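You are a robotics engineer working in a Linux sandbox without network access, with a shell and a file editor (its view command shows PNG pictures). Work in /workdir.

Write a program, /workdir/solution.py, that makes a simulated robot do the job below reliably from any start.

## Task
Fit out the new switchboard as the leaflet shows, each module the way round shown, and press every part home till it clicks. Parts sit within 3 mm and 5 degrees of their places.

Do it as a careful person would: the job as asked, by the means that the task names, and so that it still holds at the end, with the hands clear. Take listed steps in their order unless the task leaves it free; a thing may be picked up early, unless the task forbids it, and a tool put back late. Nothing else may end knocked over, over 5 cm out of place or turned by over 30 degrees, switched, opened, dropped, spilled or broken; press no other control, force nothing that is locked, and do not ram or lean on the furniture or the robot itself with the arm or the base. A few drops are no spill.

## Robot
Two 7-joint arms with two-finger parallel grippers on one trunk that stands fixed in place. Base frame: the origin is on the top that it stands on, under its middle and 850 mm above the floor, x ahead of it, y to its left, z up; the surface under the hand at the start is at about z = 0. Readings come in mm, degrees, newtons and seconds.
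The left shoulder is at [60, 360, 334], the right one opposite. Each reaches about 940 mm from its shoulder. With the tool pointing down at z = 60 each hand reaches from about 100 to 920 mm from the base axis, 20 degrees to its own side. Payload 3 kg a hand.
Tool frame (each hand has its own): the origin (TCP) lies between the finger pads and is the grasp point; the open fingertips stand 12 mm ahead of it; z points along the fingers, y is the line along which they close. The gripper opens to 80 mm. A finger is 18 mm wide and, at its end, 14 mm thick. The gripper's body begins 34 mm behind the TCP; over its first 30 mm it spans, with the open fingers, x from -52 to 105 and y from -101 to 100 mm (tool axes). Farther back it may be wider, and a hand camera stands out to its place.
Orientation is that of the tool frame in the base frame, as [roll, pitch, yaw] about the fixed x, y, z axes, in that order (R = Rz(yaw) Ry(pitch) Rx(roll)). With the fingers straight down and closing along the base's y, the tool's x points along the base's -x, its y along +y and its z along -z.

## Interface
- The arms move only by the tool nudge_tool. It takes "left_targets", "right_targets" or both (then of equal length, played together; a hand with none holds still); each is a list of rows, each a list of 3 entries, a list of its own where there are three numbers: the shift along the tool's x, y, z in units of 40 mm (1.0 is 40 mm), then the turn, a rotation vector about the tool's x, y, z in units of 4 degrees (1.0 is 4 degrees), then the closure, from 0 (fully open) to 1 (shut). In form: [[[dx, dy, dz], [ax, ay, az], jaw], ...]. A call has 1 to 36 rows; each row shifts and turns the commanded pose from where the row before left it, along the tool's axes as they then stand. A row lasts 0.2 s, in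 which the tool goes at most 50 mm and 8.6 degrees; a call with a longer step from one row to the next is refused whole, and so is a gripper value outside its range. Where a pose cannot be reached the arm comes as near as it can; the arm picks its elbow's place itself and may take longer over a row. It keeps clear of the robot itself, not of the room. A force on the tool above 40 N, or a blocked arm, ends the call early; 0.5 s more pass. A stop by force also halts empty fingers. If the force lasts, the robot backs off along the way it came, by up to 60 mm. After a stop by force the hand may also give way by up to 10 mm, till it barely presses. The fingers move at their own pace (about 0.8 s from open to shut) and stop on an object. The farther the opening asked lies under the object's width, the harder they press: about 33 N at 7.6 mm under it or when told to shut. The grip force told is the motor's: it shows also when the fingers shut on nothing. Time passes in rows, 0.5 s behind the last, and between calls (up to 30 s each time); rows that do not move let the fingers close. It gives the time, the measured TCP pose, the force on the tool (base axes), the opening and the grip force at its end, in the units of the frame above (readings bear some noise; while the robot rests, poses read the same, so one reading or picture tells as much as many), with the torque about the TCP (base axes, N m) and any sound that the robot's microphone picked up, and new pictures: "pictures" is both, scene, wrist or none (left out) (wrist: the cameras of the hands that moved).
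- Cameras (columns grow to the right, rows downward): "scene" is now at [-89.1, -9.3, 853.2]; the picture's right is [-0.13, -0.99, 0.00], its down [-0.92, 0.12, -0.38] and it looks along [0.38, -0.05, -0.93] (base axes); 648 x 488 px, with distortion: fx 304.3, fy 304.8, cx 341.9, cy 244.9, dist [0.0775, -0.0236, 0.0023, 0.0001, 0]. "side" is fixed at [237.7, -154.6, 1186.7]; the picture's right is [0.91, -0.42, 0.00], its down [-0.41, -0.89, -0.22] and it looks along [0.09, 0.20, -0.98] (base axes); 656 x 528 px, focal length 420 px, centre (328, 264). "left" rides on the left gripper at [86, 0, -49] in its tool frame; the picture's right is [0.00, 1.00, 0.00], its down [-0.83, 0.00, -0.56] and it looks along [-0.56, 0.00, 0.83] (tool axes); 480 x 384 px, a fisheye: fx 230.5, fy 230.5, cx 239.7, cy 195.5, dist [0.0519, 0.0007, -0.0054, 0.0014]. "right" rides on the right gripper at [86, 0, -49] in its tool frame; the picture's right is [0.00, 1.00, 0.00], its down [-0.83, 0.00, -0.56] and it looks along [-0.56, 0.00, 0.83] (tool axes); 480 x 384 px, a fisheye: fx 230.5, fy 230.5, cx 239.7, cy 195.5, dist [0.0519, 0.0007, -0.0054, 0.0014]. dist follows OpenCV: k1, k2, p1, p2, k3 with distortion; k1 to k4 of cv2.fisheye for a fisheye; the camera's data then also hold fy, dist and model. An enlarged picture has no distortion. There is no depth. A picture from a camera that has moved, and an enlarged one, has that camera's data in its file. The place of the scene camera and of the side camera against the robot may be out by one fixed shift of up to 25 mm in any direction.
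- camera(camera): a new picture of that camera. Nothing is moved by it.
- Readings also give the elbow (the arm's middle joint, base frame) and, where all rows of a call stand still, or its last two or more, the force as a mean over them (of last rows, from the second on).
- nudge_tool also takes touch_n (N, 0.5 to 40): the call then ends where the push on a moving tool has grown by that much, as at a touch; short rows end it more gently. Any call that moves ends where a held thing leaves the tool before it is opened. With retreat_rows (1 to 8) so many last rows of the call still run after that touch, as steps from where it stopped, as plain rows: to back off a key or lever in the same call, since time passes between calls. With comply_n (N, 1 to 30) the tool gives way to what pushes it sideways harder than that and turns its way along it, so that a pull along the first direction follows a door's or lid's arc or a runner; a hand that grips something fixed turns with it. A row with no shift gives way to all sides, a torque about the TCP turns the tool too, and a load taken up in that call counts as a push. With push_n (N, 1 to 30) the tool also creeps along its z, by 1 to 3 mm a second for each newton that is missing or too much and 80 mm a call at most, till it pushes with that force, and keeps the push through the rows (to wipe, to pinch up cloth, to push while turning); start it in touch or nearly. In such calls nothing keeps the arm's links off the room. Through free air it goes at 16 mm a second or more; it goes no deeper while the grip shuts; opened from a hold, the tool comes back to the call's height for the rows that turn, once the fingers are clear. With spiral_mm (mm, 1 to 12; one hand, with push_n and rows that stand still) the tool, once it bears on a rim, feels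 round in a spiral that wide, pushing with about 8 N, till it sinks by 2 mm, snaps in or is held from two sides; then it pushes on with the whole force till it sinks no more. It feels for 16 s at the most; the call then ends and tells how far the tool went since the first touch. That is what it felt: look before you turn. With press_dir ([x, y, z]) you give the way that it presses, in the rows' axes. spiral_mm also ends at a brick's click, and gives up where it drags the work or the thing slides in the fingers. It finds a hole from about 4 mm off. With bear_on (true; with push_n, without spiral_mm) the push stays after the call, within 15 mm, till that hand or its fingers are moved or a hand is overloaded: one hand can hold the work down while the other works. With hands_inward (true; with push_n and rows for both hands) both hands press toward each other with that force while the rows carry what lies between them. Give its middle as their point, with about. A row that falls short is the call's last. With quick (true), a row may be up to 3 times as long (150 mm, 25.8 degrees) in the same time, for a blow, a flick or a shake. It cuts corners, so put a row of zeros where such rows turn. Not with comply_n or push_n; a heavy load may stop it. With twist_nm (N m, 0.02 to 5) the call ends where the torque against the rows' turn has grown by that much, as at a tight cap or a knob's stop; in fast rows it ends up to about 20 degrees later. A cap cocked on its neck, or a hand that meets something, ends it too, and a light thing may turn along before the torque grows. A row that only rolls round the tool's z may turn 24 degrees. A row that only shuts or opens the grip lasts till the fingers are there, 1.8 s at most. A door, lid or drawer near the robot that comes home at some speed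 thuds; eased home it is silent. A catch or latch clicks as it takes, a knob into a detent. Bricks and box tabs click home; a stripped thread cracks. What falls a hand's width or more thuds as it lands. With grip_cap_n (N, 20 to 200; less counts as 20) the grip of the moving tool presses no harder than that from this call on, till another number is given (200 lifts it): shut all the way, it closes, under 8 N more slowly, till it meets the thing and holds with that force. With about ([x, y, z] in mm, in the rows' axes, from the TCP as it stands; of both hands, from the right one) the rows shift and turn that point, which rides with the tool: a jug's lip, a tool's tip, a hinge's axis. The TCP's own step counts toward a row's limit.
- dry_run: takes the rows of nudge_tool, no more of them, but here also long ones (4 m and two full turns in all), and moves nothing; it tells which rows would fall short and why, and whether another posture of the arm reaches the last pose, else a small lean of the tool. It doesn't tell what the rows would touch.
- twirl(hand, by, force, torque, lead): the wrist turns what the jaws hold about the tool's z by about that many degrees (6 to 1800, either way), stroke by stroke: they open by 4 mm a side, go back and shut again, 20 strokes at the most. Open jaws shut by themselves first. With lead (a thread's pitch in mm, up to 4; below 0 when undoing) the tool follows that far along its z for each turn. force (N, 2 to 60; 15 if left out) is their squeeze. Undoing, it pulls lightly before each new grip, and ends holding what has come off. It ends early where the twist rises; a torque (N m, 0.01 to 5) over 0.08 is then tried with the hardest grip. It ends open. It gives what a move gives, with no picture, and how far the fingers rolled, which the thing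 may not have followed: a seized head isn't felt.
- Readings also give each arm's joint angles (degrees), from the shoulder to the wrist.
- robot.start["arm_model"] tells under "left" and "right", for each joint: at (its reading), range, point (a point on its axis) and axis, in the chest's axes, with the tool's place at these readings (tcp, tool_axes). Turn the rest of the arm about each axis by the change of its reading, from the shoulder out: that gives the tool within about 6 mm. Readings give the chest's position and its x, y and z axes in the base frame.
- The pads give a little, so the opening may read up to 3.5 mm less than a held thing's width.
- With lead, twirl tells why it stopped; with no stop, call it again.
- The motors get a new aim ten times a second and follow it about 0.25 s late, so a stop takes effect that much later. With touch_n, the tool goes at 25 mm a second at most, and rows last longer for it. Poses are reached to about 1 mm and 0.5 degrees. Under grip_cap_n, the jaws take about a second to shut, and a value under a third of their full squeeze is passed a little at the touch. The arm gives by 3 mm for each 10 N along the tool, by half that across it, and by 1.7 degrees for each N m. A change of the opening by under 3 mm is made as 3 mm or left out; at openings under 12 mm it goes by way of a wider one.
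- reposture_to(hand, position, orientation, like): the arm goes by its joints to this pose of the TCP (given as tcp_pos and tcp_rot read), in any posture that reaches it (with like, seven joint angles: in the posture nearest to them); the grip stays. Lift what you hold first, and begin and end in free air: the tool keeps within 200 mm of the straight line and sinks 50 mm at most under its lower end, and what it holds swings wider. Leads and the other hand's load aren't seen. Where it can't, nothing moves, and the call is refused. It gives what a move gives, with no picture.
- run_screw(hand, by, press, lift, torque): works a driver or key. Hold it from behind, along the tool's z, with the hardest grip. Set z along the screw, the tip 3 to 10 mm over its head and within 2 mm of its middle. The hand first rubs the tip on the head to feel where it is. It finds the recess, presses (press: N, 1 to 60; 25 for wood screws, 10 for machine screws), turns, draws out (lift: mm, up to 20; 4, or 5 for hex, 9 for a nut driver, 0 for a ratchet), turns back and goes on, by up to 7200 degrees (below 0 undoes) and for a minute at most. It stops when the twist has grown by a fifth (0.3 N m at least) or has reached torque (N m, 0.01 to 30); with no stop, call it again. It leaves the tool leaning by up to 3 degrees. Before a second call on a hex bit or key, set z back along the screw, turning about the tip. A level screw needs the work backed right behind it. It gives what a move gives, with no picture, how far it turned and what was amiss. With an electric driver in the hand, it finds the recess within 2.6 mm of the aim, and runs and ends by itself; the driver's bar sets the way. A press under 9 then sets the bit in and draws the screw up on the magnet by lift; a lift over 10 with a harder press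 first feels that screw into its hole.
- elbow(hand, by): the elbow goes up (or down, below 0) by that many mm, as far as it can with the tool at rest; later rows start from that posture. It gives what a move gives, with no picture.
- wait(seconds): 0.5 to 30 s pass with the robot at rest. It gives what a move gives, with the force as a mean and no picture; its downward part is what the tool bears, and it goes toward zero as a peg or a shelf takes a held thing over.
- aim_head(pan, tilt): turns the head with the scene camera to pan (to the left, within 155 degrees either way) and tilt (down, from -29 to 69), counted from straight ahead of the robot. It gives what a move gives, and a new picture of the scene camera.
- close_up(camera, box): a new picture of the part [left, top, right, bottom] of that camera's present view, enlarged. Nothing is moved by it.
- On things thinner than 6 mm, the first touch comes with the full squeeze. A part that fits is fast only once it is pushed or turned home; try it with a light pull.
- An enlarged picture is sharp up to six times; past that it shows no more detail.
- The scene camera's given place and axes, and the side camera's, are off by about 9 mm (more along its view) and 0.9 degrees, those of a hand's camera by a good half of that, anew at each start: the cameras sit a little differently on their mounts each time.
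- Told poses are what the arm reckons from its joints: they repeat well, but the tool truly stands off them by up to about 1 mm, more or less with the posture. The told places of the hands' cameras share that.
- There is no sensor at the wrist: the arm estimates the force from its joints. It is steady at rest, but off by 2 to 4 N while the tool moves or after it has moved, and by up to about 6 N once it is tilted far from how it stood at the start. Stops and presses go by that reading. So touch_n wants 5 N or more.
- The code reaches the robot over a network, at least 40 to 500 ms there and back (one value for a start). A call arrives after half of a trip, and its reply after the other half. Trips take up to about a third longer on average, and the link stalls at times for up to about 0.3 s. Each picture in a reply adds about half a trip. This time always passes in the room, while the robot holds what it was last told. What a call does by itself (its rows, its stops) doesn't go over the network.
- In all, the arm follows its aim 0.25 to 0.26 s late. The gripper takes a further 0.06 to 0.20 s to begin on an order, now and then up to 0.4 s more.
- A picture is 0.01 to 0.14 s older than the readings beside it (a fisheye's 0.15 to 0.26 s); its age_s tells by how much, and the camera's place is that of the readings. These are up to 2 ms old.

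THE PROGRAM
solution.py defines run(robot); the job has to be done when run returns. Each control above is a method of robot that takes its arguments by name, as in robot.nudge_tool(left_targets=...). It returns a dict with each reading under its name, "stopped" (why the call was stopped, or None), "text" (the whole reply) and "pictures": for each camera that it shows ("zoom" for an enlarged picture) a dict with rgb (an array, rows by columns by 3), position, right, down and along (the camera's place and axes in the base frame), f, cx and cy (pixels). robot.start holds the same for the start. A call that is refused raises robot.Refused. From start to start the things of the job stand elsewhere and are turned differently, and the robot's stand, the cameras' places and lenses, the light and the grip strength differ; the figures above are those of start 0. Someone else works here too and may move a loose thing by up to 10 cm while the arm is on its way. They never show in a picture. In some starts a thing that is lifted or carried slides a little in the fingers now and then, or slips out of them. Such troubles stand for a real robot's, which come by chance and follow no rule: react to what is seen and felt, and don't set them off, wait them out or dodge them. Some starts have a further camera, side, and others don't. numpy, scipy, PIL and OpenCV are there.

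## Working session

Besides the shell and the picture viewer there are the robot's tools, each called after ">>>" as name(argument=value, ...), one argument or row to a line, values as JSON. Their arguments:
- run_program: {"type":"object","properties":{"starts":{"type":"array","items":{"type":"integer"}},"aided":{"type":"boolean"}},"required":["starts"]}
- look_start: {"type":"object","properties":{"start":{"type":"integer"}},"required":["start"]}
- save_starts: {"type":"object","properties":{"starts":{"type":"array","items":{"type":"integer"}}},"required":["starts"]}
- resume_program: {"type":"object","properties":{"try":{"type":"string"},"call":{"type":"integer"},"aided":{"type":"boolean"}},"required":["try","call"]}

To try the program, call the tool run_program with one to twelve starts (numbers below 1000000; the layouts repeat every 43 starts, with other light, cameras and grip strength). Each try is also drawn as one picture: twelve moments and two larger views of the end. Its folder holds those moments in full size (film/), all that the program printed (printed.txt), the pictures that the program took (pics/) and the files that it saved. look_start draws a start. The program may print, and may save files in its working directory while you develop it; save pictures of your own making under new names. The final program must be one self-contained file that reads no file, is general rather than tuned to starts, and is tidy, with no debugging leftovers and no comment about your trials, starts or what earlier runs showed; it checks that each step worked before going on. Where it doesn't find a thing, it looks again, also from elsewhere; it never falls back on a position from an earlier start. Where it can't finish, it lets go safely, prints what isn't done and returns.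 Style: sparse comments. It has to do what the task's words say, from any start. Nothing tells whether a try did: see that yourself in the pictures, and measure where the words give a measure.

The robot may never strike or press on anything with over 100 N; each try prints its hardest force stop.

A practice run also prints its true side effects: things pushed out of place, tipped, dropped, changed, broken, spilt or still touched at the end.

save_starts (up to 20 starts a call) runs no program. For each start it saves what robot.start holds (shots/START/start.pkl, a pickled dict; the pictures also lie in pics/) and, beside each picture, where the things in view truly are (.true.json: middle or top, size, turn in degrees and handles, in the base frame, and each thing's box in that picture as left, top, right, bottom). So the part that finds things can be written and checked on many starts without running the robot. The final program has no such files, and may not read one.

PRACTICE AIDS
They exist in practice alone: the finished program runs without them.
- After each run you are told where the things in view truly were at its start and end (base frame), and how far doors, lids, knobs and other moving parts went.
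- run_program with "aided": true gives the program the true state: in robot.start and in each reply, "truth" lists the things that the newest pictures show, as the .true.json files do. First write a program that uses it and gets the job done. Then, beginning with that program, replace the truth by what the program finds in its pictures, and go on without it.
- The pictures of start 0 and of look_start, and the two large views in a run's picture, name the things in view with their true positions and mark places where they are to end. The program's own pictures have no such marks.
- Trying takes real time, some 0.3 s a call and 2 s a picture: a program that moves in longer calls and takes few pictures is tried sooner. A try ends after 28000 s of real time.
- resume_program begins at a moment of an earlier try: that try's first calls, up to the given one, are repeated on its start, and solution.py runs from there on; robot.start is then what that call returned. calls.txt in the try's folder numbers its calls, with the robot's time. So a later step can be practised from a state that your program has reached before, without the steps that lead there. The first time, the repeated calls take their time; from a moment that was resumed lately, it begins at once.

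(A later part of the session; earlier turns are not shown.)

```bash
cd /workdir && cp solution.py final_070.py && cp -r src src_bak070 && tail -30 runs/070_start171/calls.txt | cut -c1-400; sed -n 598,970p solution.py
```

```text
359 670.4 s nudge_tool
360 671.8 s nudge_tool
361 673.2 s nudge_tool
362 674.7 s nudge_tool
363 676.1 s nudge_tool
364 677.4 s nudge_tool
365 678.8 s nudge_tool
366 680.1 s nudge_tool
367 681.5 s nudge_tool
368 682.9 s nudge_tool
369 684.0 s nudge_tool
370 685.5 s nudge_tool
371 708.8 s nudge_tool
372 709.7 s nudge_tool
373 724.5 s nudge_tool
374 725.4 s nudge_tool
375 740.3 s nudge_tool
376 741.2 s nudge_tool
377 764.4 s nudge_tool
378 765.4 s nudge_tool
379 779.9 s nudge_tool
380 780.8 s nudge_tool
381 796.4 s nudge_tool
382 797.3 s nudge_tool
383 811.0 s nudge_tool
384 812.0 s nudge_tool
385 825.8 s nudge_tool
386 826.8 s nudge_tool
387 847.1 s nudge_tool
388 848.1 s nudge_tool
# ---------------------------------------------------------------- arms

LIMITS = np.array([[-164, 164], [-99, 99], [-164, 164], [6, 174], [-164, 164], [-33, 179], [-209, 119]])
UPPER_ARM, FOREARM, WRIST = np.array([82.5, 0, 316]), np.array([-82.5, 0, 384]), np.array([-88, 0, 207])
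HAND_RIM = np.array([[x, y, -40] for x, y in ((130, 0), (-52, 0), (0, 101), (0, -101),
                                              (20, 98), (20, -98), (-20, 98), (-20, -98))])
BASE_RADIUS, BACK_OF_COUNTER = 101, 430
FINGER_REACH = 12
FINGERTIPS = np.array([(9, 0, FINGER_REACH), (-9, 0, FINGER_REACH)])
CARRY_HEIGHT = 110
OUT_OF_REACH = 'out of reach'
GIVE = 0.35     # mm for each newton on the tool


class Trouble(Exception):
    """A step did not work."""


@dataclass
class Load:
    """What a hand holds: where it stood, the tool's planned pose in its frame, and how it has slid from that."""
    kind: str
    origin: np.ndarray
    hold: np.ndarray
    slide: np.ndarray
    width: float
    reversed: bool = False

    @property
    def place(self):
        return self.slide @ np.linalg.inv(self.hold)


def free_lean(z, height):
    """How far the tool may lean at z on a way that crosses at that height."""
    return np.interp(z, [72, height], [0, 32])


def overreach(points):
    """How far these points go into the things that stand and lean at the back of the counter."""
    return (points[:, 0] - 0.7 * points[:, 2]).max() - BACK_OF_COUNTER


class Kinematics:
    def __init__(self, start, side):
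        self.sign = 1 if side == 'right' else -1
        self.shoulder = np.add(start['chest position'], start['arm_model'][side]['point'][0])
        self.refused, self.load_rim = [], None

    def chain(self, joints):
        """Elbow, wrist and tool positions and tool rotations for rows of joint angles."""
        q = np.atleast_2d(joints) * [self.sign, 1, self.sign, 1, self.sign, 1, self.sign]
        upper = turn('ZYZ', q[:, :3])
        fore = upper @ turn('y', q[:, 3:4])
        hand = fore @ turn('ZY', q[:, 4:6])
        elbow = self.shoulder + upper @ UPPER_ARM
        wrist = elbow + fore @ FOREARM
        return elbow, wrist, wrist + hand @ WRIST, hand @ turn('z', q[:, 6:])

    def postures(self, tool):
        """All postures that reach a pose, over a grid of angles of the last joint."""
        q7 = np.arange(LIMITS[6, 0] + 1, LIMITS[6, 1], 2.0)
        wrist = tool[:3, :3] @ turn('z', -self.sign * q7[:, None])
        span = np.einsum('nji,nj->ni', wrist, tool[:3, 3] - wrist @ WRIST - self.shoulder)
        upper, fore = norm(UPPER_ARM), norm(FOREARM)
        with np.errstate(invalid='ignore'):
            q4 = (np.arccos((norm(span) ** 2 - upper ** 2 - fore ** 2) / (2 * upper * fore))
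                  + np.arcsin(UPPER_ARM[0] / upper) - np.arcsin(FOREARM[0] / fore))
            across = UPPER_ARM[0] * np.cos(q4) - UPPER_ARM[2] * np.sin(q4) + FOREARM[0]
            along = UPPER_ARM[0] * np.sin(q4) + UPPER_ARM[2] * np.cos(q4) + FOREARM[2]
            swivel = np.arcsin(-self.sign * span[:, 1] / across)
        found = [np.zeros((0, 7))]
        real = np.isfinite(swivel)
        if real.any():
            q7, wrist, span, q4, across, along, swivel = (
                values[real] for values in (q7, wrist, span, q4, across, along, swivel))
            for q5 in (swivel, np.copysign(np.pi, swivel) - swivel):
                q6 = np.arctan2(across * np.cos(q5), along) - np.arctan2(span[:, 0], span[:, 2])
                lower = np.c_[np.degrees(q4), np.degrees(q5), wrap(np.degrees(q6) - 90) + 90]
                arm = wrist @ turn('YZY', lower * [1, self.sign, 1]).transpose(0, 2, 1)
                angles = np.degrees([self.sign * np.arctan2(arm[:, 1, 2], arm[:, 0, 2]),
                                     np.arccos(np.clip(arm[:, 2, 2], -1, 1)),
                                     self.sign * np.arctan2(arm[:, 2, 1], -arm[:, 2, 0])]).T
                found += [np.c_[angles, lower, q7], np.c_[wrap(angles * [1, -1, 1] + [180, 0, 180]), lower, q7]]
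        found = np.vstack(found)
        found = found[((found > LIMITS[:, 0] + 1) & (found < LIMITS[:, 1] - 1)).all(1) & (np.abs(found[:, 1]) < 82)]
        return found[self.wrist_gap(found) > 2] if len(found) else found

    @staticmethod
    def features(joints):
        """Coordinates in which distance means motion, also with the upper arm upright."""
        q1, q2, q3 = joints[:, :3].T
        return np.c_[q1 + q3, 2 * q2 * np.cos(np.radians(q1)), 2 * q2 * np.sin(np.radians(q1)),
                     0.6 * q1, 0.6 * q3, joints[:, 3:]]

    @staticmethod
    def wrist_gap(joints):
        """The gap between the wrist's housings and the arm's own shoulder, all taken as balls."""
        upper = turn('ZYZ', joints[:, :3])
        fore = upper @ turn('YZ', joints[:, 3:5])
        centre = upper @ (UPPER_ARM + turn('y', joints[:, 3:4]) @ FOREARM)[..., None]
        hand, column = fore @ turn('y', joints[:, 5:6]), turn('z', joints[:, :1])
        wrist = centre + np.concatenate([fore @ np.array([[0, 84, 0], [0, 81, -63], [0, 0, 4]]).T,
                                         hand @ np.array([[-88, 0, -6], [-88, 0, 60]]).T], 2)
        shoulder = column @ np.array([[0, -86, 0], [0, 88, 0], [0, 0, 0], [0, 0, -80], [0, 0, -160]]).T
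        gaps = np.linalg.norm(shoulder[..., None] - wrist[:, :, None], axis=1) - [123, 103, 122, 111, 113]
        return gaps.min((1, 2))

    def body_gap(self, joints):
        """The gap between the arm and the mast or the other arm's shoulder."""
        elbow, wrist, tip, rotation = self.chain(joints)
        flange, other = tip - WRIST[2] * rotation[:, :, 2], self.shoulder * [1, -1, 1]
        mast = norm(np.linspace(elbow, wrist, 6)[..., :2]).min(0)
        return np.minimum(np.minimum(norm(flange - other), norm(wrist - other)) - 205, mast - 105)

    def strain(self, joints):
        """Grows near joint limits, near the robot itself, with the elbow swung aside and near refused postures."""
        margin = np.minimum(joints - LIMITS[:, 0], LIMITS[:, 1] - joints)
        strain = 400 * (np.exp(-margin / [8, 8, 8, 5, 5, 5, 8])).sum(1)
        strain += 2000 * np.exp(-np.maximum(self.wrist_gap(joints), -30) / 5)
        strain += 1000 * np.exp(-np.maximum(self.body_gap(joints), -30) / 8)
        # Folded with the wrist turned this way, the arm drifts toward its own shoulder.
        strain += 600 * (joints[:, 4] < -90) * np.clip((joints[:, 3] - 150) / 10, 0, 1)
        strain += 0.1 * (joints[:, 1] * np.sin(np.radians(joints[:, 2]))) ** 2 + 0.01 * joints[:, 2] ** 2
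        for refused in self.refused:
            strain += 30000 * np.exp(-(norm(self.features(joints) - self.features(refused[None])) / 12) ** 2)
        return strain

    def room(self, points):
        """How far these points stay off the two arms' bases."""
        return min(norm(points[:, :2] - self.shoulder[:2] * [1, side]).min() for side in (1, -1)) - BASE_RADIUS

    def clearances(self, tool):
        """The hand has to stay off the bases; a wide load also off the mast, the back of the counter and the work."""
        gaps = [self.room(apply(tool, HAND_RIM))]
        if self.load_rim is not None:
            rim = apply(tool, self.load_rim)
            gaps += [self.room(rim) - 22, norm(rim[:, :2]).min() - 105, -overreach(rim) - 40, rim[:, 2].min() - 60]
        return np.array(gaps)

    def ease(self, tool):
        """The least strain with which a pose is reached."""
        postures = self.postures(tool)
        return self.strain(postures).min() if len(postures) and self.room(apply(tool, HAND_RIM)) >= 0 else np.inf

    def outward(self, place):
        way = (place - self.shoulder) * [1, 1, 0]
        return way / norm(way)

    def is_cramped(self, tool):
        """Close to the arm's base with the camera outward, where a lean frees the wrist."""
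        return norm((tool[:3, 3] - self.shoulder)[:2]) < 205 and tool[:3, 0] @ self.outward(tool[:3, 3]) > 0.5

    def leaning(self, tool, angle):
        about = Rotation.from_rotvec(angle * np.cross(self.outward(tool[:3, 3]), [0, 0, 1]), degrees=True)
        return pose(tool[:3, 3], about.as_matrix() @ tool[:3, :3])

    def follow(self, joints, tools, height):
        """The smoothest row of postures along a row of tool poses, and its cost.

        High up the tool may lean outward, which lets the wrist turn over.
        """
        layers, sources, cost = [np.array([joints])], [], np.zeros(1)
        allowed = np.minimum(self.clearances(tools[0]), self.clearances(tools[-1])).clip(max=0) - 2
        for tool in tools:
            last = tool is tools[-1]
            most = 0 if last else int(free_lean(tool[2, 3], height))
            leans = {lean: self.leaning(tool, lean) for lean in range(0, most + 1, 8)}
            options = {lean: self.postures(leant) for lean, leant in leans.items()
                       if (self.clearances(leant) >= allowed).all()}
            if not sum(map(len, options.values())):
                return np.inf, None
            layer = np.vstack(list(options.values()))
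            steps = cdist(self.features(layers[-1]), self.features(layer), 'sqeuclidean') + cost[:, None]
            sources.append(steps.argmin(0))
            cost = steps.min(0) + self.strain(layer) * (20 if last else 0.5)
            cost += np.concatenate([np.full(len(postures), 3 * lean) for lean, postures in options.items()])
            layers.append(layer)
        index, postures = cost.argmin(), []
        for layer, source in zip(layers[::-1], sources[::-1]):
            postures.insert(0, layer[index])
            index = source[index]
        return cost.min(), postures

    def strays(self, first, last, line, height, tilt):
        """How badly a plain joint move leaves a line of points or the upright, or grazes the robot; 1 is fair."""
        between = np.linspace(first, last, 9)[1:-1]
        places, rotations = self.chain(between)[2:]
        off = norm(places[:, None] - line).min(1) / np.interp(places[:, 2], [80, 110], [3, 9])
        lean = np.degrees(np.arccos(np.clip(-rotations[:, 2, 2], -1, 1))) - tilt - free_lean(places[:, 2], height)
        return max(off.max(), lean.max() / 4, 1 - self.wrist_gap(between).min() / 2, self.sweep(first, last) / 3)

    def sweep(self, first, last):
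        """How much of its clearance a wide load loses in the course of a plain joint move."""
        if self.load_rim is None:
            return 0
        gaps = np.array([self.clearances(tool) for tool in map(pose, *self.chain(np.linspace(first, last, 9))[2:])])
        return (gaps[[0, -1]].min(0).clip(max=0) - gaps).max()

    def thinned(self, joints, postures, *route):
        """The fewest of these postures that still keep the tool on the line."""
        chosen = [joints]
        while postures:
            near = [i for i, posture in enumerate(postures) if np.abs(posture - chosen[-1]).max() < 60]
            index = next((i for i in near[::-1] if self.strays(chosen[-1], postures[i], *route) < 1), 0)
            if self.strays(chosen[-1], postures[index], *route) > 2.5:
                return None
            chosen.append(postures[index])
            postures = postures[index + 1:]
        return chosen[1:]

    def climb(self, place, height):
        """Corners of the way up from a place; near its base the arm can only rise slantwise."""
        steep = max(min(height, 74 + 0.55 * (norm((place - self.shoulder)[:2]) - 162)), place[2])
        out = self.outward(place) * max(height - steep, 0) / 0.55
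        return [np.r_[place[:2], steep], np.r_[(place + out)[:2], max(height, steep)]]

    def leg(self, joints, tool, goal, height):
        """Postures that take the tool up, across and down to the goal, or None."""
        corners = np.array([tool[:3, 3], *self.climb(tool[:3, 3], height),
                            *self.climb(goal[:3, 3], height)[::-1], goal[:3, 3]])
        lengths = norm(np.diff(corners, axis=0))
        marks = np.r_[0, np.cumsum(lengths + 1e-3)]
        line = np.array([np.interp(np.linspace(0, marks[-1], 400), marks, axis) for axis in corners.T]).T
        crossing = np.array([0, 0, 1, 0, 0])
        swing, leans, plans = wrap(yaw_of(goal) - yaw_of(tool)), np.array([lean_of(tool), lean_of(goal)]), []
        for by in (swing, swing - np.copysign(360, swing)):
            counts = np.ceil(np.maximum(lengths / 15 - 0.01, crossing * max(abs(by) / 10, 10))).astype(int)
            stretches = zip(corners, corners[1:], counts, crossing, crossing.cumsum())
            stations = [(start + (end - start) * t, done + share * (t - 1))
                        for start, end, count, share, done in stretches
                        for t in np.linspace(0, 1, count + 1)[1:]]
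            tools = [pointing_down(place, yaw_of(tool) + by * t, leans @ (1 - t, t)) for place, t in stations]
            cost, postures = self.follow(joints, tools, height)
            postures = postures and self.thinned(joints, postures, line, height, np.abs(leans).max())
            if postures:
                plans.append((cost + 20 * abs(by), postures))
        return min(plans, key=lambda plan: plan[0])[1] if plans else None

    def ways(self, joints, tool, goal):
        """The direct way, then ways over open ground, where the wrist can unwind; a wide load may also go higher."""
        heights = [CARRY_HEIGHT] if self.load_rim is None else [CARRY_HEIGHT, CARRY_HEIGHT + 40]
        for height in heights:
            yield self.leg(joints, tool, goal, height)
        for (x, y), height in product([(305, 40), (370, 200)], heights):
            for yaw in sorted(range(0, 360, 60), key=lambda yaw: abs(wrap(yaw - yaw_of(tool)))):
                halt = pointing_down([x, -y * self.sign, height + 15], yaw)
                first = self.clearances(halt).min() >= 0 and self.leg(joints, tool, halt, height)
                second = first and self.leg(first[-1], halt, goal, height)
                yield second and first + second

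    def plan(self, joints, tool, goal):
        """The first way that ends in an easy posture, else the one that ends easiest."""
        found, easy = [], self.ease(goal) + 100
        for postures in filter(None, self.ways(joints, tool, goal)):
            found.append((self.strain(postures[-1][None])[0], postures))
            if found[-1][0] < easy:
                break
        return min(found, key=lambda way: way[0])[1] if found else None


class Arm:
    def __init__(self, robot, side):
        self.robot, self.side, self.reply = robot, side, robot.start
        self.kinematics = Kinematics(robot.start, side)
        self.aim, self.opening = self.tool, 80
        self.lens = lens = robot.start['pictures'][side]
        axes = Rotation.from_matrix(np.c_[lens['right'], lens['down'], lens['along']]).as_matrix()
        self.lens_place = np.linalg.inv(self.tool) @ pose(lens['position'], axes)
        self.mount, self.calibrated = np.zeros(6), False
        self.held, self.lost, self.clicked = None, None, False

    def reading(self, name):
        return np.array(self.reply[f'{self.side}_{name}'], float)

    @property
    def tool(self):
        return pose(self.reading('tcp_pos'), turn('xyz', self.reading('tcp_rot')))

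    def listen(self, reply):
        self.clicked |= any('heard' in line and ('snap' in line or 'click' in line)
                            for line in reply['text'].split('\n'))
        return reply

    def take_in(self, reply, goal):
        """Keeps the readings of a move; gives why it was stopped, if it was."""
        self.reply = self.listen(reply)
        stalled = norm((goal - self.tool)[:3, 3]) > 6 + GIVE * norm(self.reading('wrist_force'))
        stopped = reply['stopped'] or (OUT_OF_REACH if stalled or OUT_OF_REACH in reply['text'] else None)
        self.aim = self.tool if stopped else goal
        if stopped and 'blocked' in stopped:
            self.kinematics.refused.append(self.reading('joint angles'))
        if self.held and self.reading('width') < self.held.width - 3:
            self.held, self.lost = None, self.held
            raise Trouble('the part slipped out of the fingers')
        return stopped

    def glide(self, stations, **options):
        """Moves through a row of poses; gives why it was stopped, if it was."""
        twists = map(twist_between, [self.aim, *stations], stations)
        rows = [[(twist[:3] / 40).tolist(), (twist[3:] / 4).tolist(), 1 - self.opening / 80] for twist in twists]
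        return self.take_in(self.robot.nudge_tool(**{f'{self.side}_targets': rows}, **options), stations[-1])

    def nudge(self, goal=None, opening=None, pace=15, **options):
        """A straight move, pace mm a row."""
        self.opening = self.opening if opening is None else float(opening)
        twist = twist_between(self.aim, self.aim if goal is None else goal)
        count = int(min(36, max(1, np.ceil(norm(twist[:3]) / pace), np.ceil(norm(twist[3:]) / 5))))
        return self.glide([twisted(self.aim, twist * (i + 1) / count) for i in range(count)], **options)

    def rub(self, radius):
        """Moves level in a widening spiral, and back to its middle."""
        spiral = [shifted(self.aim, turn('z', 30 * i)[:, 0] * radius * i / 35) for i in range(1, 36)]
        return self.glide([*spiral, self.aim])

    def adopt(self, joints):
        """Goes by the joints to a posture; tells whether the arm got there."""
        (place,), (rotation,) = self.kinematics.chain(joints)[2:]
        angles = Rotation.from_matrix(rotation).as_euler('xyz', degrees=True)
        try:
            reply = self.robot.reposture_to(hand=self.side, position=place.tolist(), orientation=angles.tolist(),
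                                            like=joints.tolist())
            stopped = self.take_in(reply, pose(place, rotation))
        except self.robot.Refused:
            stopped = 'blocked'
        if stopped and 'blocked' not in stopped:
            raise Trouble(stopped)
        if stopped:
            self.kinematics.refused.append(joints)
        return not stopped

    def travel(self, goal):
        """Moves up, across and down through free air, minding the arm's posture."""
        kinematics, escapes = self.kinematics, 0
        wide = self.held is not None and self.held.kind == COVER
        kinematics.load_rim = apply(self.held.place, SHAPES[COVER].edges[:, 0]) if wide else None
        for attempt in range(15):
            postures = kinematics.plan(self.reading('joint angles'), self.tool, goal)
            if postures and all(self.adopt(joints) for joints in postures):
                return
            cramped = norm((self.tool[:3, 3] - kinematics.shoulder)[:2]) < 235
            if cramped and escapes < 4 and (not postures or attempt % 3 == 2):
                away = 18 * kinematics.outward(self.tool[:3, 3]) + (0, 0, 12)
                self.nudge(shifted(kinematics.leaning(self.tool, 3), away), pace=6)
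                kinematics.refused.clear()
                escapes += 1
            elif not postures:
                break
        kinematics.refused.clear()
        raise Trouble(f'the {self.side} arm finds no way to {np.round(goal[:3, 3])}')

    def blocks(self):
        half = float(self.reading('width')) / 2
        return np.array([*(block(20, 15.5, -10, 13, y=side * (half + 7.4)) for side in (1, -1)),
                         *(block(24, 33, -40, -8, y=side * (half + 16)) for side in (1, -1)),
                         block(87, 202, -100, -33, x=-8.5)])

    def look(self, points):
        """An enlarged picture of the hand's camera round these points."""
        lens = self.lens
        local = apply(np.linalg.inv(self.tool @ twisted(self.lens_place, self.mount)), points)
        slant = np.arctan2(norm(local[:, :2]), local[:, 2])
        radius = lens['f'] * slant * (1 + lens['dist'][0] * slant ** 2)
        pixels = local[:, :2] * (radius / (norm(local[:, :2]) + 1e-9))[:, None] + [lens['cx'], lens['cy']]
        size = np.array(lens['rgb'].shape[1::-1])
        pixels = np.clip(pixels, 0, size)
        half = np.clip(np.ptp(pixels, axis=0).max() / 2, 45, 170)
        middle = np.clip((pixels.min(0) + pixels.max(0)) / 2, half, size - half)
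        box = [int(value) for value in (*(middle - half), *(middle + half))]
        picture = self.listen(self.robot.close_up(camera=self.side, box=box))['pictures']['zoom']
        return View(picture, self.tool @ self.lens_place, self.mount, [(self.tool, self.blocks())])
```

View /workdir/runs/070_start171/film.png

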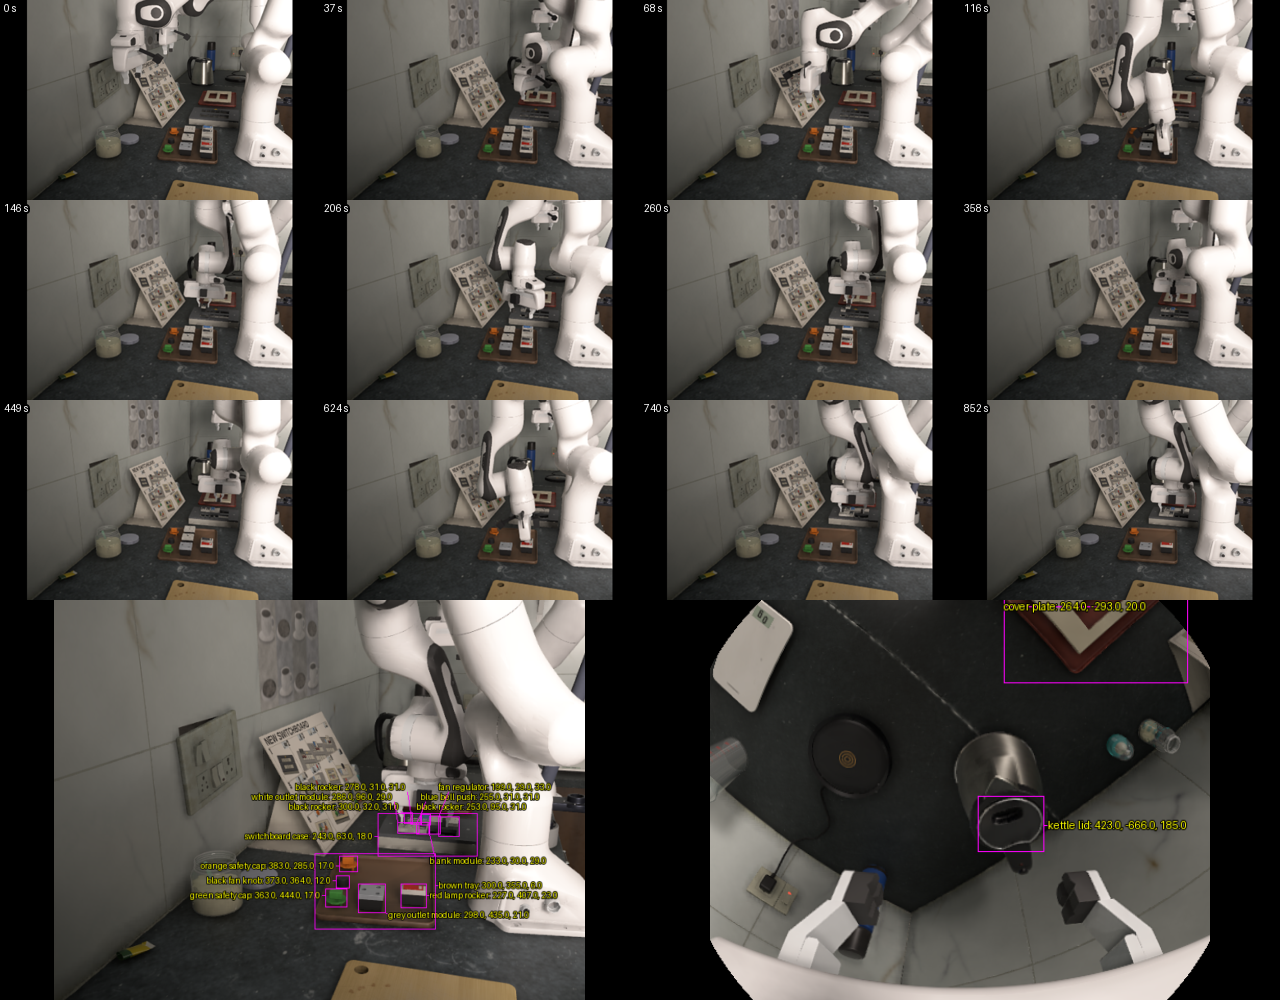

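```bash
cd /workdir && sed -n 971,1575p solution.py; cat p42.py; cat build.sh; sed -n 300,362p runs/070_start171/calls.txt | tr '\n' ';'
```

```text
# ---------------------------------------------------------------- the job

# The leaflet's steps; places are in the case's frame, whose y points to the yellow arrow.
SUNK = 12.5
STEPS = [(kind, flat(*place)) for kind, place in (
    ('black rocker', (-56.25, 32, SUNK)), ('black rocker', (-33.75, 32, SUNK)),
    ('blue bell push', (-11.25, 32, SUNK)), ('blank module', (11.25, 32, SUNK)),
    ('fan regulator', (45, 32, SUNK)),
    ('white outlet', (-45, -32, SUNK)), ('black rocker', (-11.25, -32, SUNK)),
    ('red lamp rocker', (11.25, -32, SUNK)), ('grey outlet', (45, -32, SUNK)),
    (COVER, (0, 0, 36)),
    ('knob', (45, 32, 45.5)),
    ('green cap', (-45, -32, 36.5)), ('orange cap', (45, -32, 36.5)))]


@dataclass
class Handling:
    """How a kind of part is taken, put in and pressed, in its own frame."""
    grips: list         # each the tool's yaw, its place along x, the width between the fingers, and its rank
    height: float       # of the TCP in the grip
    entry: float = 0    # how far over its seat it begins to go in
    let_go: float = 0   # how far over its seat it may be let go
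    floor: float = 0    # the level that the fingertips must not pass while they hold it
    spot: np.ndarray = None     # where the fingertips press
    spread: float = 0   # their opening for that


def handling_of_fallen(kind):
    """With the camera's side toward the part's top, a lean of the hand raises that top; other grips only move it."""
    (tilt, height, width), shape = FALLEN[kind][2:], SHAPES[kind]
    x, _, z = apply(shape.attitude, (0, 0, height))
    length = np.ptp(shape.edges[..., 0]) + 1
    grips = [(0, x, width, 0), (180, x, width, 2 * (tilt < 180)), (90, 0, length, 4), (270, 0, length, 4)]
    return Handling(grips, max(20, z, shape.top - 12))


ACROSS = [(90, 0, 21.7, 0), (270, 0, 21.7, 0), (0, 0, 44, 1), (180, 0, 44, 1)]
ROCKER = Handling(ACROSS, 36.5, 23.5, 20.5, 50.5, flat(4, -7, 35.7))
WIDE = Handling([(yaw, 0, 44, 0) for yaw in QUARTERS], 36.5, 23.5, 20.5, 50.5, flat(0, 0, FACE), spread=14)
CAP = Handling([(90, 0, 13.8, 0), (270, 0, 13.8, 0)], 27, 9, 6, 0, flat(0, 0, 27))
HANDLING = {
    'black rocker': ROCKER, 'blue bell push': ROCKER, 'red lamp rocker': ROCKER,
    'blank module': Handling(ACROSS, 36.5, 23.5, 20.5, 50.5, flat(4, 0, FACE)),
    'fan regulator': WIDE, 'white outlet': WIDE, 'grey outlet': WIDE, 'green cap': CAP, 'orange cap': CAP,
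    'knob': Handling([(yaw, 0, 25, yaw % 180 == 0) for yaw in QUARTERS], 18, 9.5, 6.5, 0, flat(0, 0, 16)),
    # The cover's middle bar ends lower than the modules, so one edge of the tilted fingers presses it.
    COVER: Handling([(180, 45, 18, 0), (0, -45, 18, 1), (0, 45, 18, 6), (180, -45, 18, 6)], 12.5, 9.5, 11, 46,
                    pose((0, -2, 8), turn('x', 15)) @ flat(0, 14, 0)),
    **{kind: handling_of_fallen(kind) for kind in FALLEN},
}
PARKING = {'left': pointing_down((380, 500, 380), 180), 'right': pointing_down((280, -620, 400), 135)}
WINDOWS = {'case': [(265, -50, 130), (265, -230, 130), (265, 130, 130)],
           COVER: [(300, -385, 130), (300, -540, 130), (300, -230, 130), (265, -50, 130)],
           'tray': [(305, y, 100) for y in (150, 300, 450)]}
STEEPEST_LEAN, LEANING_HEIGHT = 72, 38


def square(x, y, half, z):
    return np.array([(x + a * half, y + b * half, z) for a in (-1, 1) for b in (-1, 1)])


def corners(kind, place):
    points = SHAPES[kind].edges.reshape(-1, 3)
    return apply(place, np.stack(np.meshgrid(*np.c_[points.min(0), points.max(0)]), -1).reshape(-1, 3))


def upright(tool):
    return pointing_down(tool[:3, 3], yaw_of(tool))


def unrolled(tool):
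    return pointing_down(tool[:3, 3], yaw_of(tool), lean_of(tool))


def at_height(tool, z):
    return shifted(tool, (0, 0, z - tool[2, 3]))


def lookout(x, y, yaw=0):
    return pointing_down((max(x, 345), y, 220), yaw)


def is_near(tool, other, gap):
    return norm((tool - other)[:3, 3] * [1, 1, 0.15]) < gap and abs(wrap(yaw_of(tool) - yaw_of(other))) < 15


def grip_width(kind, hold):
    return next(width for yaw, _, width, _ in HANDLING[kind].grips if abs(wrap(yaw - yaw_of(hold))) < 45)


def fallen_kinds(kind):
    return [name for name in FALLEN if FALLEN[name][0] == kind]


class Job:
    def __init__(self, robot):
        self.robot = robot
        self.arms = {side: Arm(robot, side) for side in ('left', 'right')}
        self.arm = None
        self.seen, self.fitted, self.barred = [], [], []
        self.case, self.board = None, assembly([])
        self.case_lost, self.case_rough = True, True
        self.tray_yaw, self.tray_end = None, None
        self.released, self.misses = None, 0
        self.dropped, self.searches = {}, []

    def use(self, side):
        """Only one arm at a time is out over the work."""
        if self.arm is not self.arms[side]:
            other = self.arms['right' if side == 'left' else 'left']
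            other.travel(PARKING[other.side])
            self.arm, self.case_rough = self.arms[side], True
        if not self.arm.calibrated:
            self.calibrate()

    # ---- finding things

    def is_board(self, view, part):
        if not is_over(self.case, part.place):
            return False
        if part.kind == COVER:
            return part.support < GOOD
        fitted = part.place[2, 3] < 30 and any(apart(part.place, self.case @ seat) < 16 for _, seat in self.fitted)
        return fitted and part.kind not in FALLEN or shows_through(view, self.board, self.case, part)

    def note(self, view, kinds, window, least=FAIR):
        """Adds the parts in a window of the counter to those known."""
        levels = [TRAY_FLOOR, COUNTER]
        if self.dropped.keys() & kinds and apart(self.case, flat(*window)) < 135 + window[2]:
            levels += [CASE_TOP, *IN_SLOT]
        found = [sighting for sighting in recognise(view, kinds, window, self.case, levels)
                 if sighting.support > least and not self.is_board(view, sighting)]
        self.seen = found + [old for old in self.seen if not any(new.replaces(old) for new in found)]
        return found

    def lose_sight(self, kind, y):
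        self.seen = [part for part in self.seen if part.kind != kind and part.kind not in FALLEN]
        self.dropped[kind], self.released = y, None
        self.plan_searches(kind)

    def plan_searches(self, kind):
        if kind == COVER:
            windows = sorted(WINDOWS[kind], key=lambda window: abs(window[1] - self.dropped.get(kind, -400)))
        else:
            places = self.dropped.get(kind, 300) + np.array([0, -200, 200, -400, 400])
            windows = [(305, y, 100) for y in places if -350 < y < 850]
        self.searches = [(window, yaw) for yaw in (0, 40, -40) for window in windows]

    def overlook(self, window, yaw=0):
        x, y, half = window
        self.arm.travel(lookout(x + 40, y, yaw))
        return self.arm.look(square(x, y, half + (25 if half < 120 else 60), 30))

    def search(self, kind, window, yaw):
        """Looks for a part that is missing; for a small one, enlarged patch by patch."""
        view = self.overlook(window, yaw)
        if kind == COVER:
            self.note(view, [kind], window)
            return
        for x in 135, 225, 315, 400:
            for y in window[1] - 50, window[1] + 50:
                self.note(self.arm.look(square(x, y, 75, 20)), SMALL_PARTS + fallen_kinds(kind), (x, y, 55), CLEAR)

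    def find_case(self):
        board = assembly(STEPS[:len(self.fitted) + bool(self.released)])
        windows = WINDOWS['case'] if self.case is None else [(*self.case[:2, 3], 130), *WINDOWS['case']]
        for yaw in (0, 40, -40):
            for window in windows:
                view = self.overlook(window, yaw)
                fits = [fit_freely(view, board, place @ flat(0, 0, 0, angle), 6)
                        for place in likely_places(view, board, COUNTER, window, 2) for angle in (0, 180)]
                fits = [(borne.mean() - 0.06 * (colour_misfits(view, board, place).mean() - 1), place)
                        for place, borne in fits]
                support, place = max(fits, key=lambda fitted: fitted[0], default=(0, None))
                if support > FAIR:
                    along = view.camera[:3, 2]
                    self.case = flat(*place[:3, 3] - along * place[2, 3] / along[2], yaw_of(place))
                    self.case_lost, self.case_rough = False, True
                    return
        raise Trouble('the case is nowhere to be seen')

    def calibrate(self):
        """Finds how the hand's camera sits on its mount, from views of the case from three sides."""
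        arm, board = self.arm, self.board
        for attempt in range(4):
            if self.case_lost or attempt:
                self.find_case()
            views = []
            for yaw, back, z in ((90, 10, 150), (0, 30, 125), (-90, 20, 110)):
                yaw += yaw_of(self.case) + 25 * attempt
                arm.travel(pointing_down(apply(flat(*self.case[:2, 3], z, yaw), (-back, 0, 0)), yaw))
                view = arm.look(corners('case', self.case))
                place, borne = fit_freely(view, board, self.case, 20)
                views.append((view.told, np.linalg.inv(view.camera) @ place, borne.mean()))

            def misfit(values):
                case = flat(*values[6:8], 0, values[8])
                return np.concatenate([*(twist_between(case, twisted(told, values[:6]) @ seen) * [1, 1, 1, 2, 2, 2]
                                         for told, seen, _ in views), values[:6] * [0.1, 0.1, 0.1, 1, 1, 1]])

            result = least_squares(misfit, np.r_[arm.mount, self.case[:2, 3], yaw_of(self.case)])
            if np.abs(result.fun[:-6]).max() < 1.5 and min(support for _, _, support in views) > FAIR:
                arm.mount, arm.calibrated = result.x[:6], True
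                self.case = flat(*result.x[6:8], 0, result.x[8])
                return
        raise Trouble(f'the {arm.side} camera cannot be calibrated')

    def read_tray(self):
        """The parts lie on the tray all one way round, which the rockers show."""
        for yaw in (0, 40, -40):
            for window in WINDOWS['tray']:
                self.note(self.overlook(window, yaw), SMALL_PARTS, window, CLEAR)
            yaws = np.array([yaw_of(part.place) for part in self.seen if SHAPES[part.kind].lookalikes != (0,)])
            agreeing = (np.abs(wrap(yaws[:, None] - yaws)) < 6).sum(1)
            if agreeing.max(initial=0) >= 3:
                self.tray_yaw, self.tray_end = yaws[agreeing.argmax()], max(part.place[1, 3] for part in self.seen) + 45
                return
        raise Trouble('the tray of parts is nowhere to be seen')

    def way_round(self, part):
        """A part that looks the same both ways round is taken to lie as the others do."""
        if SHAPES[part.kind].lookalikes == (0,):
            period = 1 if part.kind == 'knob' else 180
            off = yaw_of(part.place) - (yaw_of(self.case) if is_over(self.case, part.place) else self.tray_yaw)
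            return part.place @ flat(0, 0, 0, wrap(off, period) - off)
        return part.place

    # ---- taking a part

    def finger_room(self, kind, place, hold):
        """The free space beside the fingers when they lie against the part."""
        room, back = 30, np.linalg.inv(place @ hold)
        for other in self.seen:
            if apart(other.place, place) > 20 and other.kind != COVER:
                x, y, z = apply(back @ other.place, SHAPES[other.kind].edges.reshape(-1, 3)).T
                beside = (z < FINGER_REACH + 2) & (np.abs(x) < 11)
                room = min([room, *(np.abs(y[beside]) - grip_width(kind, hold) / 2 - 14)])
        return room

    def failures(self, tool):
        return sum(is_near(tool, bad, 12) for bad in self.barred)

    def choose_hold(self, part, seat):
        """The cost of the easiest grip on a part, and the tool's pose for it in the part's frame."""
        way, place, ease, options = HANDLING[part.kind], self.way_round(part), self.arm.kinematics.ease, []
        for yaw, slide, _, rank in way.grips:
            hold = pointing_down((slide, 0, way.height), yaw)
            tool = place @ hold
            if part.kind != COVER:
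                tool = pointing_down(tool[:3, 3], yaw_of(tool), -9 * self.arm.kinematics.is_cramped(tool))
                hold = np.linalg.inv(place) @ tool
            too_far = max(0, overreach(apply(tool, HAND_RIM)))
            too_deep = max(0, way.floor + FINGER_REACH - tool[2, 3]) * is_over(self.case, place)
            cost = (ease(tool) + ease(shifted(tool, (0, 0, 28)))
                    + (0 if part.kind in FALLEN else ease(self.case @ seat @ hold))
                    + (10 * too_far if too_far < 50 or part.kind == COVER else np.inf)
                    + 100 * max(0, 4 - self.finger_room(part.kind, place, hold)) ** 2 + 300 * too_deep
                    + 0.3 * abs(wrap(yaw_of(tool) - yaw_of(self.arm.aim))) + 500 * rank + 5000 * self.failures(tool))
            options.append((cost, hold))
        return min(options, key=lambda option: option[0])

    def hover(self, part, hold):
        tool = self.way_round(part) @ hold
        return unrolled(shifted(tool, (0, 0, 32 if part.kind in SMALL_PARTS else 46)))

    def vantage(self, part, hold):
        """Where the hand has its last look at a part; how a fallen one lies shows best from high above."""
        return lookout(*part.place[:2, 3] - (60, 0)) if part.kind in FALLEN else self.hover(part, hold)

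    def is_solid(self, part):
        """A real part shows the same from a second place, which a chance match, as on the leaflet, does not."""
        x, y, z = part.place[:3, 3]
        self.arm.travel(lookout(x - 30, y + 100))
        view = self.arm.look(square(x, y, 50, z + 21))
        place, borne = fit(view, SHAPES[part.kind], part.place, [3, 3, 0, 0, 0, 0], [3, 3, 2, 3, 3, 2])
        second = weigh(view, part.kind, place, borne)
        return second.support > CLEAR

    def reach(self, goal):
        """Travels to a pose, which stays barred if that fails."""
        self.barred.append(goal)
        self.arm.travel(goal)
        self.barred.pop()

    def approach(self, kind, seat):
        """Brings the hand over a part of this kind, as a fresh close look shows it; gives the part and the hold."""
        wanted = [kind, *fallen_kinds(kind)]

        def order(option):
            cost, _, part = option
            astray = part.kind in FALLEN or is_over(self.case, part.place)
            return astray != (kind in self.dropped), -part.evidence if astray else cost

        for _ in range(20):
            options = [(*self.choose_hold(part, seat), part) for part in self.seen if part.kind in wanted]
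            options = [option for option in options if option[0] < np.inf]
            if not options:
                if not self.searches:
                    break
                self.search(kind, *self.searches.pop(0))
                continue
            _, hold, part = min(options, key=order)
< truncated lines 303-348 >
...   arm.nudge(opening=width + 6)
            arm.nudge(hover)
            raise Trouble(f'the {kind} is not between the fingers')
        self.seen = [other for other in self.seen if apart(other.place, place) > 10]
        self.released, self.misses, self.barred, arm.clicked = None, 0, [], False
        slide = np.linalg.inv(arm.tool) @ place @ upright(hold)
        slide[1, 3] = 0
        arm.held = Load(kind, place, upright(hold), slide, float(arm.reading('width')))
        arm.nudge(unrolled(hover), pace=6)

    def bare_ground(self):
        """The plainest place on the counter beyond the tray, with room for the hand behind it."""
        view = self.overlook((360, self.tray_end + 200, 130))
        patch = np.stack(np.meshgrid(np.arange(-90, 90, 3), np.arange(-50, 130, 3), 0), -1)[:, :, 0]

        def clutter(place):
            colours = np.log(cv2.GaussianBlur(view.sample(view.project(patch + place)), (0, 0), 2) + 15)
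            return np.percentile(norm(colours - np.median(colours, (0, 1))), 97)

        return min(((x, self.tray_end + y, COUNTER) for x in (345, 375) for y in (100, 140, 180, 220)), key=clutter)

    def stand_up(self, part, hold):
        """Sets a fallen part down on bare ground, turned toward upright as far as the hand can lean."""
        arm, shape, kind = self.arm, SHAPES[part.kind], FALLEN[part.kind][0]
        tilt = tilt_of(part.place @ shape.attitude)
        aside = 0 if tilt > 165 else yaw_of(hold)
        x, y, z = self.bare_ground()
        self.reach(self.hover(part, hold))
        self.take(part.kind, part.place, hold)
        above = pointing_down((x, y, CARRY_HEIGHT), aside - 90)
        tool = pointing_down((x, y, z), aside - 90, min(tilt, STEEPEST_LEAN) if abs(aside) < 45 else 0)
        lowest = apply(tool @ arm.held.place, shape.edges)[..., 2].min()
        arm.travel(above)
        arm.nudge(at_height(tool, CARRY_HEIGHT))
        self.lower(at_height(tool, max(-lowest - 0.5, LEANING_HEIGHT * (lean_of(tool) > 50))), 12)
        self.release()
        self.lose_sight(kind, y)
        self.seen.append(Sighting(kind, flat(x, y, z, yaw_of(above)), FAIR, 0))
        arm.nudge(at_height(arm.aim, CARRY_HEIGHT))
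        arm.nudge(above, opening=80)

    def fetch(self, kind, seat):
        for _ in range(5):
            part, hold = self.approach(kind, seat)
            if part.kind == kind:
                self.take(kind, self.way_round(part), hold)
                return
            self.stand_up(part, hold)
        raise Trouble(f'the {kind} does not stay upright')

    # ---- putting it in

    def track_case(self, view, blockers):
        span = 8 if self.case_rough else 5
        case, borne = fit(view, self.board, self.case, [span, span, 0, 0, 0, 1.5], [3, 3, 0, 0, 0, 1], blockers)
        # The slots repeat, so a case that has been moved may still seem to fit a little way off.
        if borne.mean() < 0.4 or not self.case_rough and apart(case, self.case) > 2.5:
            self.case_lost = True
            raise Trouble('the case is not where it was')
        self.case, self.case_rough = case, False

    def sight_seat(self, seat):
        """From above the seat: how the held part hangs, and where the seat is."""
        arm, load = self.arm, self.arm.held
        shape = joined([(load.kind, np.linalg.inv(load.hold))])
        view = arm.look(np.vstack([corners(load.kind, arm.tool @ load.place),
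                                   square(*(self.case @ seat)[:2, 3], 50, 36)]))
        held, borne = fit(view, shape, arm.tool @ load.slide, [3, 1, 6, 0, 0, 0], [2, 0.7, 3, 0.4, 0.4, 0.5])
        tipped, better = fit(view, shape, arm.tool @ load.slide, [6, 1, 6, 0, 9, 0], [2, 0.7, 3, 0.4, 3, 0.5])
        if better.mean() > borne.mean() + 0.15:
            held, borne = tipped, better
        if borne.mean() < GOOD:
            self.put_back()
            raise Trouble(f'the {load.kind} has shifted in the fingers')
        load.slide = np.linalg.inv(arm.tool) @ held
        self.track_case(view, [shape.solid(held)])

    def release(self):
        arm, load = self.arm, self.arm.held
        arm.held = None
        arm.nudge(opening=grip_width(load.kind, load.hold) + 7)
        arm.nudge(shifted(arm.aim, (0, 0, 25)), pace=6)

    def put_back(self):
        arm, load = self.arm, self.arm.held
        tool = load.origin @ np.linalg.inv(load.place)
        arm.travel(unrolled(shifted(tool, (0, 0, 30))))
        arm.nudge(shifted(tool, (0, 0, 30)))
        self.lower(shifted(tool, (0, 0, -1)), 12)
        self.release()
        self.seen.append(Sighting(load.kind, load.origin, GOOD, 0))

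    def insert(self, kind, seat):
        """Lets go of the held part once it has gone some way into its seat."""
        arm, load, way = self.arm, self.arm.held, HANDLING[kind]
        lift = self.board.top + 5 - seat[2, 3]

        def goal(above, aside=(0, 0)):
            return self.case @ seat @ flat(*aside, above) @ np.linalg.inv(load.place)

        if not self.attempt(arm.travel, unrolled(goal(lift))):
            if arm.held:
                self.barred.append(load.origin @ load.hold)
                self.put_back()
            raise Trouble(f'the {kind} has not come to its seat')
        for aside in (0, 0), (0, 0), (1.3, 0), (-1.3, 0), (0, 1.3), (0, -1.3):
            for _ in range(3):
                self.sight_seat(seat)
                off = apart(goal(lift), arm.tool)
                arm.nudge(goal(lift))
                if off < 2:
                    break
            floor = way.floor + 2 * (load.hold[0, 3] < 0)
            depth = max(-1, floor - apply(goal(0), FINGERTIPS)[:, 2].min())
            arm.clicked = False
            reached = depth + self.lower(goal(depth, aside), max(way.entry + 3 - depth, 3))
            if way.let_go < reached < way.entry + 3 and not floor:
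                arm.nudge(push_n=9, spiral_mm=3)
                reached = arm.tool[2, 3] - goal(0)[2, 3]
                arm.aim = arm.tool
            if reached < max(way.let_go, depth + 1.2):
                self.released = load
                self.release()
                return
            arm.nudge(goal(lift, aside), pace=6)
        if way is CAP and not load.reversed:
            load.hold, load.origin = flat(0, 0, 0, 180) @ load.hold, load.origin @ flat(0, 0, 0, 180)
            load.reversed = True
        else:
            self.barred.append(load.origin @ load.hold)
            self.put_back()
        raise Trouble(f'the {kind} does not go in')

    def inspect(self, kind, seat):
        """Looks whether the part that was let go stands in its seat, and the case in its place."""
        arm, shape, way = self.arm, SHAPES[kind], HANDLING[kind]
        hover = self.case @ seat @ flat(0, 0, way.entry + 20) @ self.released.hold
        if norm(arm.tool[:3, 3] - hover[:3, 3]) > 25:
            arm.travel(hover)
        view = arm.look(np.vstack([corners(kind, self.case @ seat), square(*(self.case @ seat)[:2, 3], 45, 40)]))
        halfway = self.case @ seat @ flat(0, 0, way.entry / 2)
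        place, borne = fit(view, shape, halfway, [3, 3, way.entry / 2 + 2, 0, 0, 0],
                           [1, 1, 5, 1, 1, 0 if kind == 'knob' else 1], [self.board.solid(self.case)])
        if kind in SMALL_PARTS or borne.mean() < CLEAR:
            self.track_case(view, [shape.solid(place)])
        return borne.mean() > FAIR

    def press(self, kind, seat, most):
        """Presses a part down with a force that grows to the most; gives how far over its seat it stayed.

        A part that clicks at a jolt may spring out again, so the press goes on past the click.
        """
        arm, way = self.arm, HANDLING[kind]
        home = self.case @ seat @ way.spot @ pointing_down((0, 0, FINGER_REACH), yaw_of(self.released.hold))
        hover = shifted(home, (0, 0, way.entry + 6))
        above = at_height(home, max(hover[2, 3], arm.aim[2, 3]))
        if self.failures(home) or arm.nudge(above, opening=way.spread):
            arm.travel(upright(hover))
        arm.nudge(hover, opening=way.spread)
        rest, posture = arm.reading('wrist_force')[2], arm.reading('joint angles')
        self.lower(shifted(home, (0, 0, -2)), way.entry)
        rubs = [4.5, 3.5, 2.5] if kind == COVER else []
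        for _ in range(36):
            proud, force = arm.tool[2, 3] - home[2, 3], arm.reading('wrist_force')[2] - rest
            ended = force > (22 if arm.clicked and proud < 0.4 else most) or proud < -3
            if ended:
                break
            if rubs and force > 7 and proud > 3:
                # The cover lies on the modules' heads; slid about, it drops over them.
                arm.rub(rubs.pop())
            elif arm.nudge(shifted(arm.aim, (0, 0, -1.5 if force < 20 else -0.9)), pace=0.55) == OUT_OF_REACH:
                break
        arm.nudge(shifted(hover, (0, 0, 10)), pace=8)
        arm.nudge(upright(arm.aim), opening=80)
        if not ended:
            self.barred.append(home)
            arm.kinematics.refused.append(posture)
            raise Trouble(f'the arm cannot press the {kind} in this posture')
        return proud

    def install(self, kind, seat):
        if self.case_lost or self.tray_yaw is None:
            self.use('left')
            if self.case_lost:
                self.find_case()
            if self.tray_yaw is None:
                self.read_tray()
        self.use('right' if kind == COVER else 'left')
        if self.arm.held and self.arm.held.kind in FALLEN:
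            self.put_back()
        if not self.released:
            if not self.arm.held:
                self.fetch(kind, seat)
            self.insert(kind, seat)
        seen = self.inspect(kind, seat)
        proud = self.press(kind, seat, 30 if seen else 8)
        if proud < -2.5:
            self.lose_sight(kind, self.case[1, 3])
            raise Trouble(f'the {kind} is not in its seat')
        stuck = 3 if kind == COVER else min(HANDLING[kind].entry - 3, 13)
        if not seen or not self.arm.clicked and proud < stuck:
            proud = self.press(kind, seat, 32)
        if proud > stuck and kind == COVER:
            self.lose_sight(kind, self.case[1, 3])
        elif proud > stuck:
            load = self.released
            self.take(kind, self.case @ seat @ flat(0, 0, proud), load.hold)
            self.arm.held.origin = load.origin
        if proud > 2.5 or not self.arm.clicked:
            raise Trouble(f'the {kind} has not clicked home')
        self.released = None
        self.fitted.append((kind, seat))
        self.board = assembly(self.fitted)

    def back_off(self, kind, seat):
        arm = self.arm
        if arm and arm.lost:
            place = arm.tool @ arm.lost.place
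            self.lose_sight(kind, place[1, 3])
            if arm.lost.kind == kind and apart(place, self.case @ seat) < 4:
                self.released = arm.lost
            arm.lost = None
        if arm:
            clear = 95 if self.case is not None and is_over(self.case, arm.tool) else 70
            arm.nudge(unrolled(at_height(arm.tool, max(clear, arm.tool[2, 3]))), pace=8)
            if not arm.held:
                arm.nudge(opening=80)

    def attempt(self, action, *arguments):
        try:
            action(*arguments)
            return True
        except (Trouble, self.robot.Refused) as trouble:
            print(f'{action.__name__}: {trouble}')
            return False

    def run(self):
        for kind, seat in STEPS[len(self.fitted):]:
            self.plan_searches(kind)
            for _ in range(9):
                if self.attempt(self.install, kind, seat):
                    break
                self.attempt(self.back_off, kind, seat)
            else:
                break
        for arm in self.arms.values():
            if arm.held:
                self.attempt(self.use, arm.side)
                self.attempt(self.put_back)
        if self.arm:
            self.attempt(self.arm.travel, PARKING[self.arm.side])
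        undone = [kind for kind, _ in STEPS[len(self.fitted):]]
        print('Not fitted: ' + ', '.join(undone) if undone else 'Every part has clicked home.')


def run(robot):
    Job(robot).run()
def fake(robot,side,case,n):
    job=Job.__new__(Job);job.robot=robot;job.arms={}
    for s in 'left','right':
        a=job.arms[s]=Arm.__new__(Arm);a.robot,a.side,a.reply=robot,s,robot.start;a.kinematics=Kinematics(robot.start,s);a.aim=a.tool;a.opening=float(a.reading('width'));a.held=a.lost=None;a.clicked=False
    job.arm=job.arms[side];job.case=case;job.fitted=STEPS[:n];job.board=assembly(job.fitted);job.barred=[];return job
_nr=note_reply
def note_reply(arm,stopped):
    log(_calls[0],arm.tool[:3,3].round(1),'aim',arm.aim[:3,3].round(1),arm.reading('tcp_rot'),'F',arm.reading('wrist_force'),'T',arm.reading('torque'),'q',arm.reading('joint angles').round(),stopped and stopped[20:80],[l for l in arm.reply['text'].split('\n') if not l.startswith(('time','left','right','chest'))])
def _run(robot):
    job=fake(robot,'left',flat(241,63,0,-178),7);kind,seat=STEPS[7];a=job.arm
    hold=np.linalg.inv(job.case@seat)@a.tool;log(hold[:3,3],yaw_of(hold))
    job.released=Load(kind,np.eye(4),pointing_down((0,0,36.5),90*round(yaw_of(hold)/90)),np.eye(4),21)
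    log(job.press(kind,seat,30));[log(job.press(kind,seat,32)) for _ in range(3) if not a.clicked]
#!/bin/bash
cd /workdir; cat src/a_head.py src/b_shapes.py src/c_vision.py src/d_motion.py "$@" > solution.py; python3 -m py_compile solution.py
300 560.2 s reposture_to;301 562.0 s reposture_to;302 563.9 s reposture_to;303 566.0 s reposture_to;304 568.1 s reposture_to;305 570.3 s reposture_to;306 572.3 s reposture_to;307 573.4 s reposture_to;308 573.7 s close_up;309 575.0 s nudge_tool;310 575.2 s close_up;311 576.5 s nudge_tool;312 578.2 s nudge_tool;313 580.2 s nudge_tool;314 581.9 s nudge_tool;315 583.6 s nudge_tool;316 583.9 s close_up;317 585.6 s nudge_tool;318 586.5 s nudge_tool;319 587.7 s nudge_tool;320 590.9 s nudge_tool;321 592.2 s nudge_tool;322 593.6 s nudge_tool;323 594.9 s nudge_tool;324 596.3 s nudge_tool;325 598.3 s nudge_tool;326 599.9 s nudge_tool;327 602.8 s reposture_to;328 605.1 s reposture_to;329 606.6 s reposture_to;330 608.1 s reposture_to;331 610.5 s reposture_to;332 612.0 s reposture_to;333 613.1 s reposture_to;334 613.3 s close_up;335 619.5 s nudge_tool;336 620.4 s nudge_tool;337 621.9 s nudge_tool;338 624.3 s nudge_tool;339 625.6 s nudge_tool;340 627.6 s nudge_tool;341 632.2 s reposture_to;342 633.7 s reposture_to;343 636.0 s reposture_to;344 637.5 s reposture_to;345 647.2 s reposture_to;346 650.2 s reposture_to;347 652.5 s reposture_to;348 655.1 s reposture_to;349 655.3 s close_up;350 656.7 s nudge_tool;351 658.4 s nudge_tool;352 660.2 s nudge_tool;353 661.9 s nudge_tool;354 663.6 s nudge_tool;355 663.9 s close_up;356 665.7 s nudge_tool;357 666.7 s nudge_tool;358 667.8 s nudge_tool;359 670.4 s nudge_tool;360 671.8 s nudge_tool;361 673.2 s nudge_tool;362 674.7 s nudge_tool;
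```

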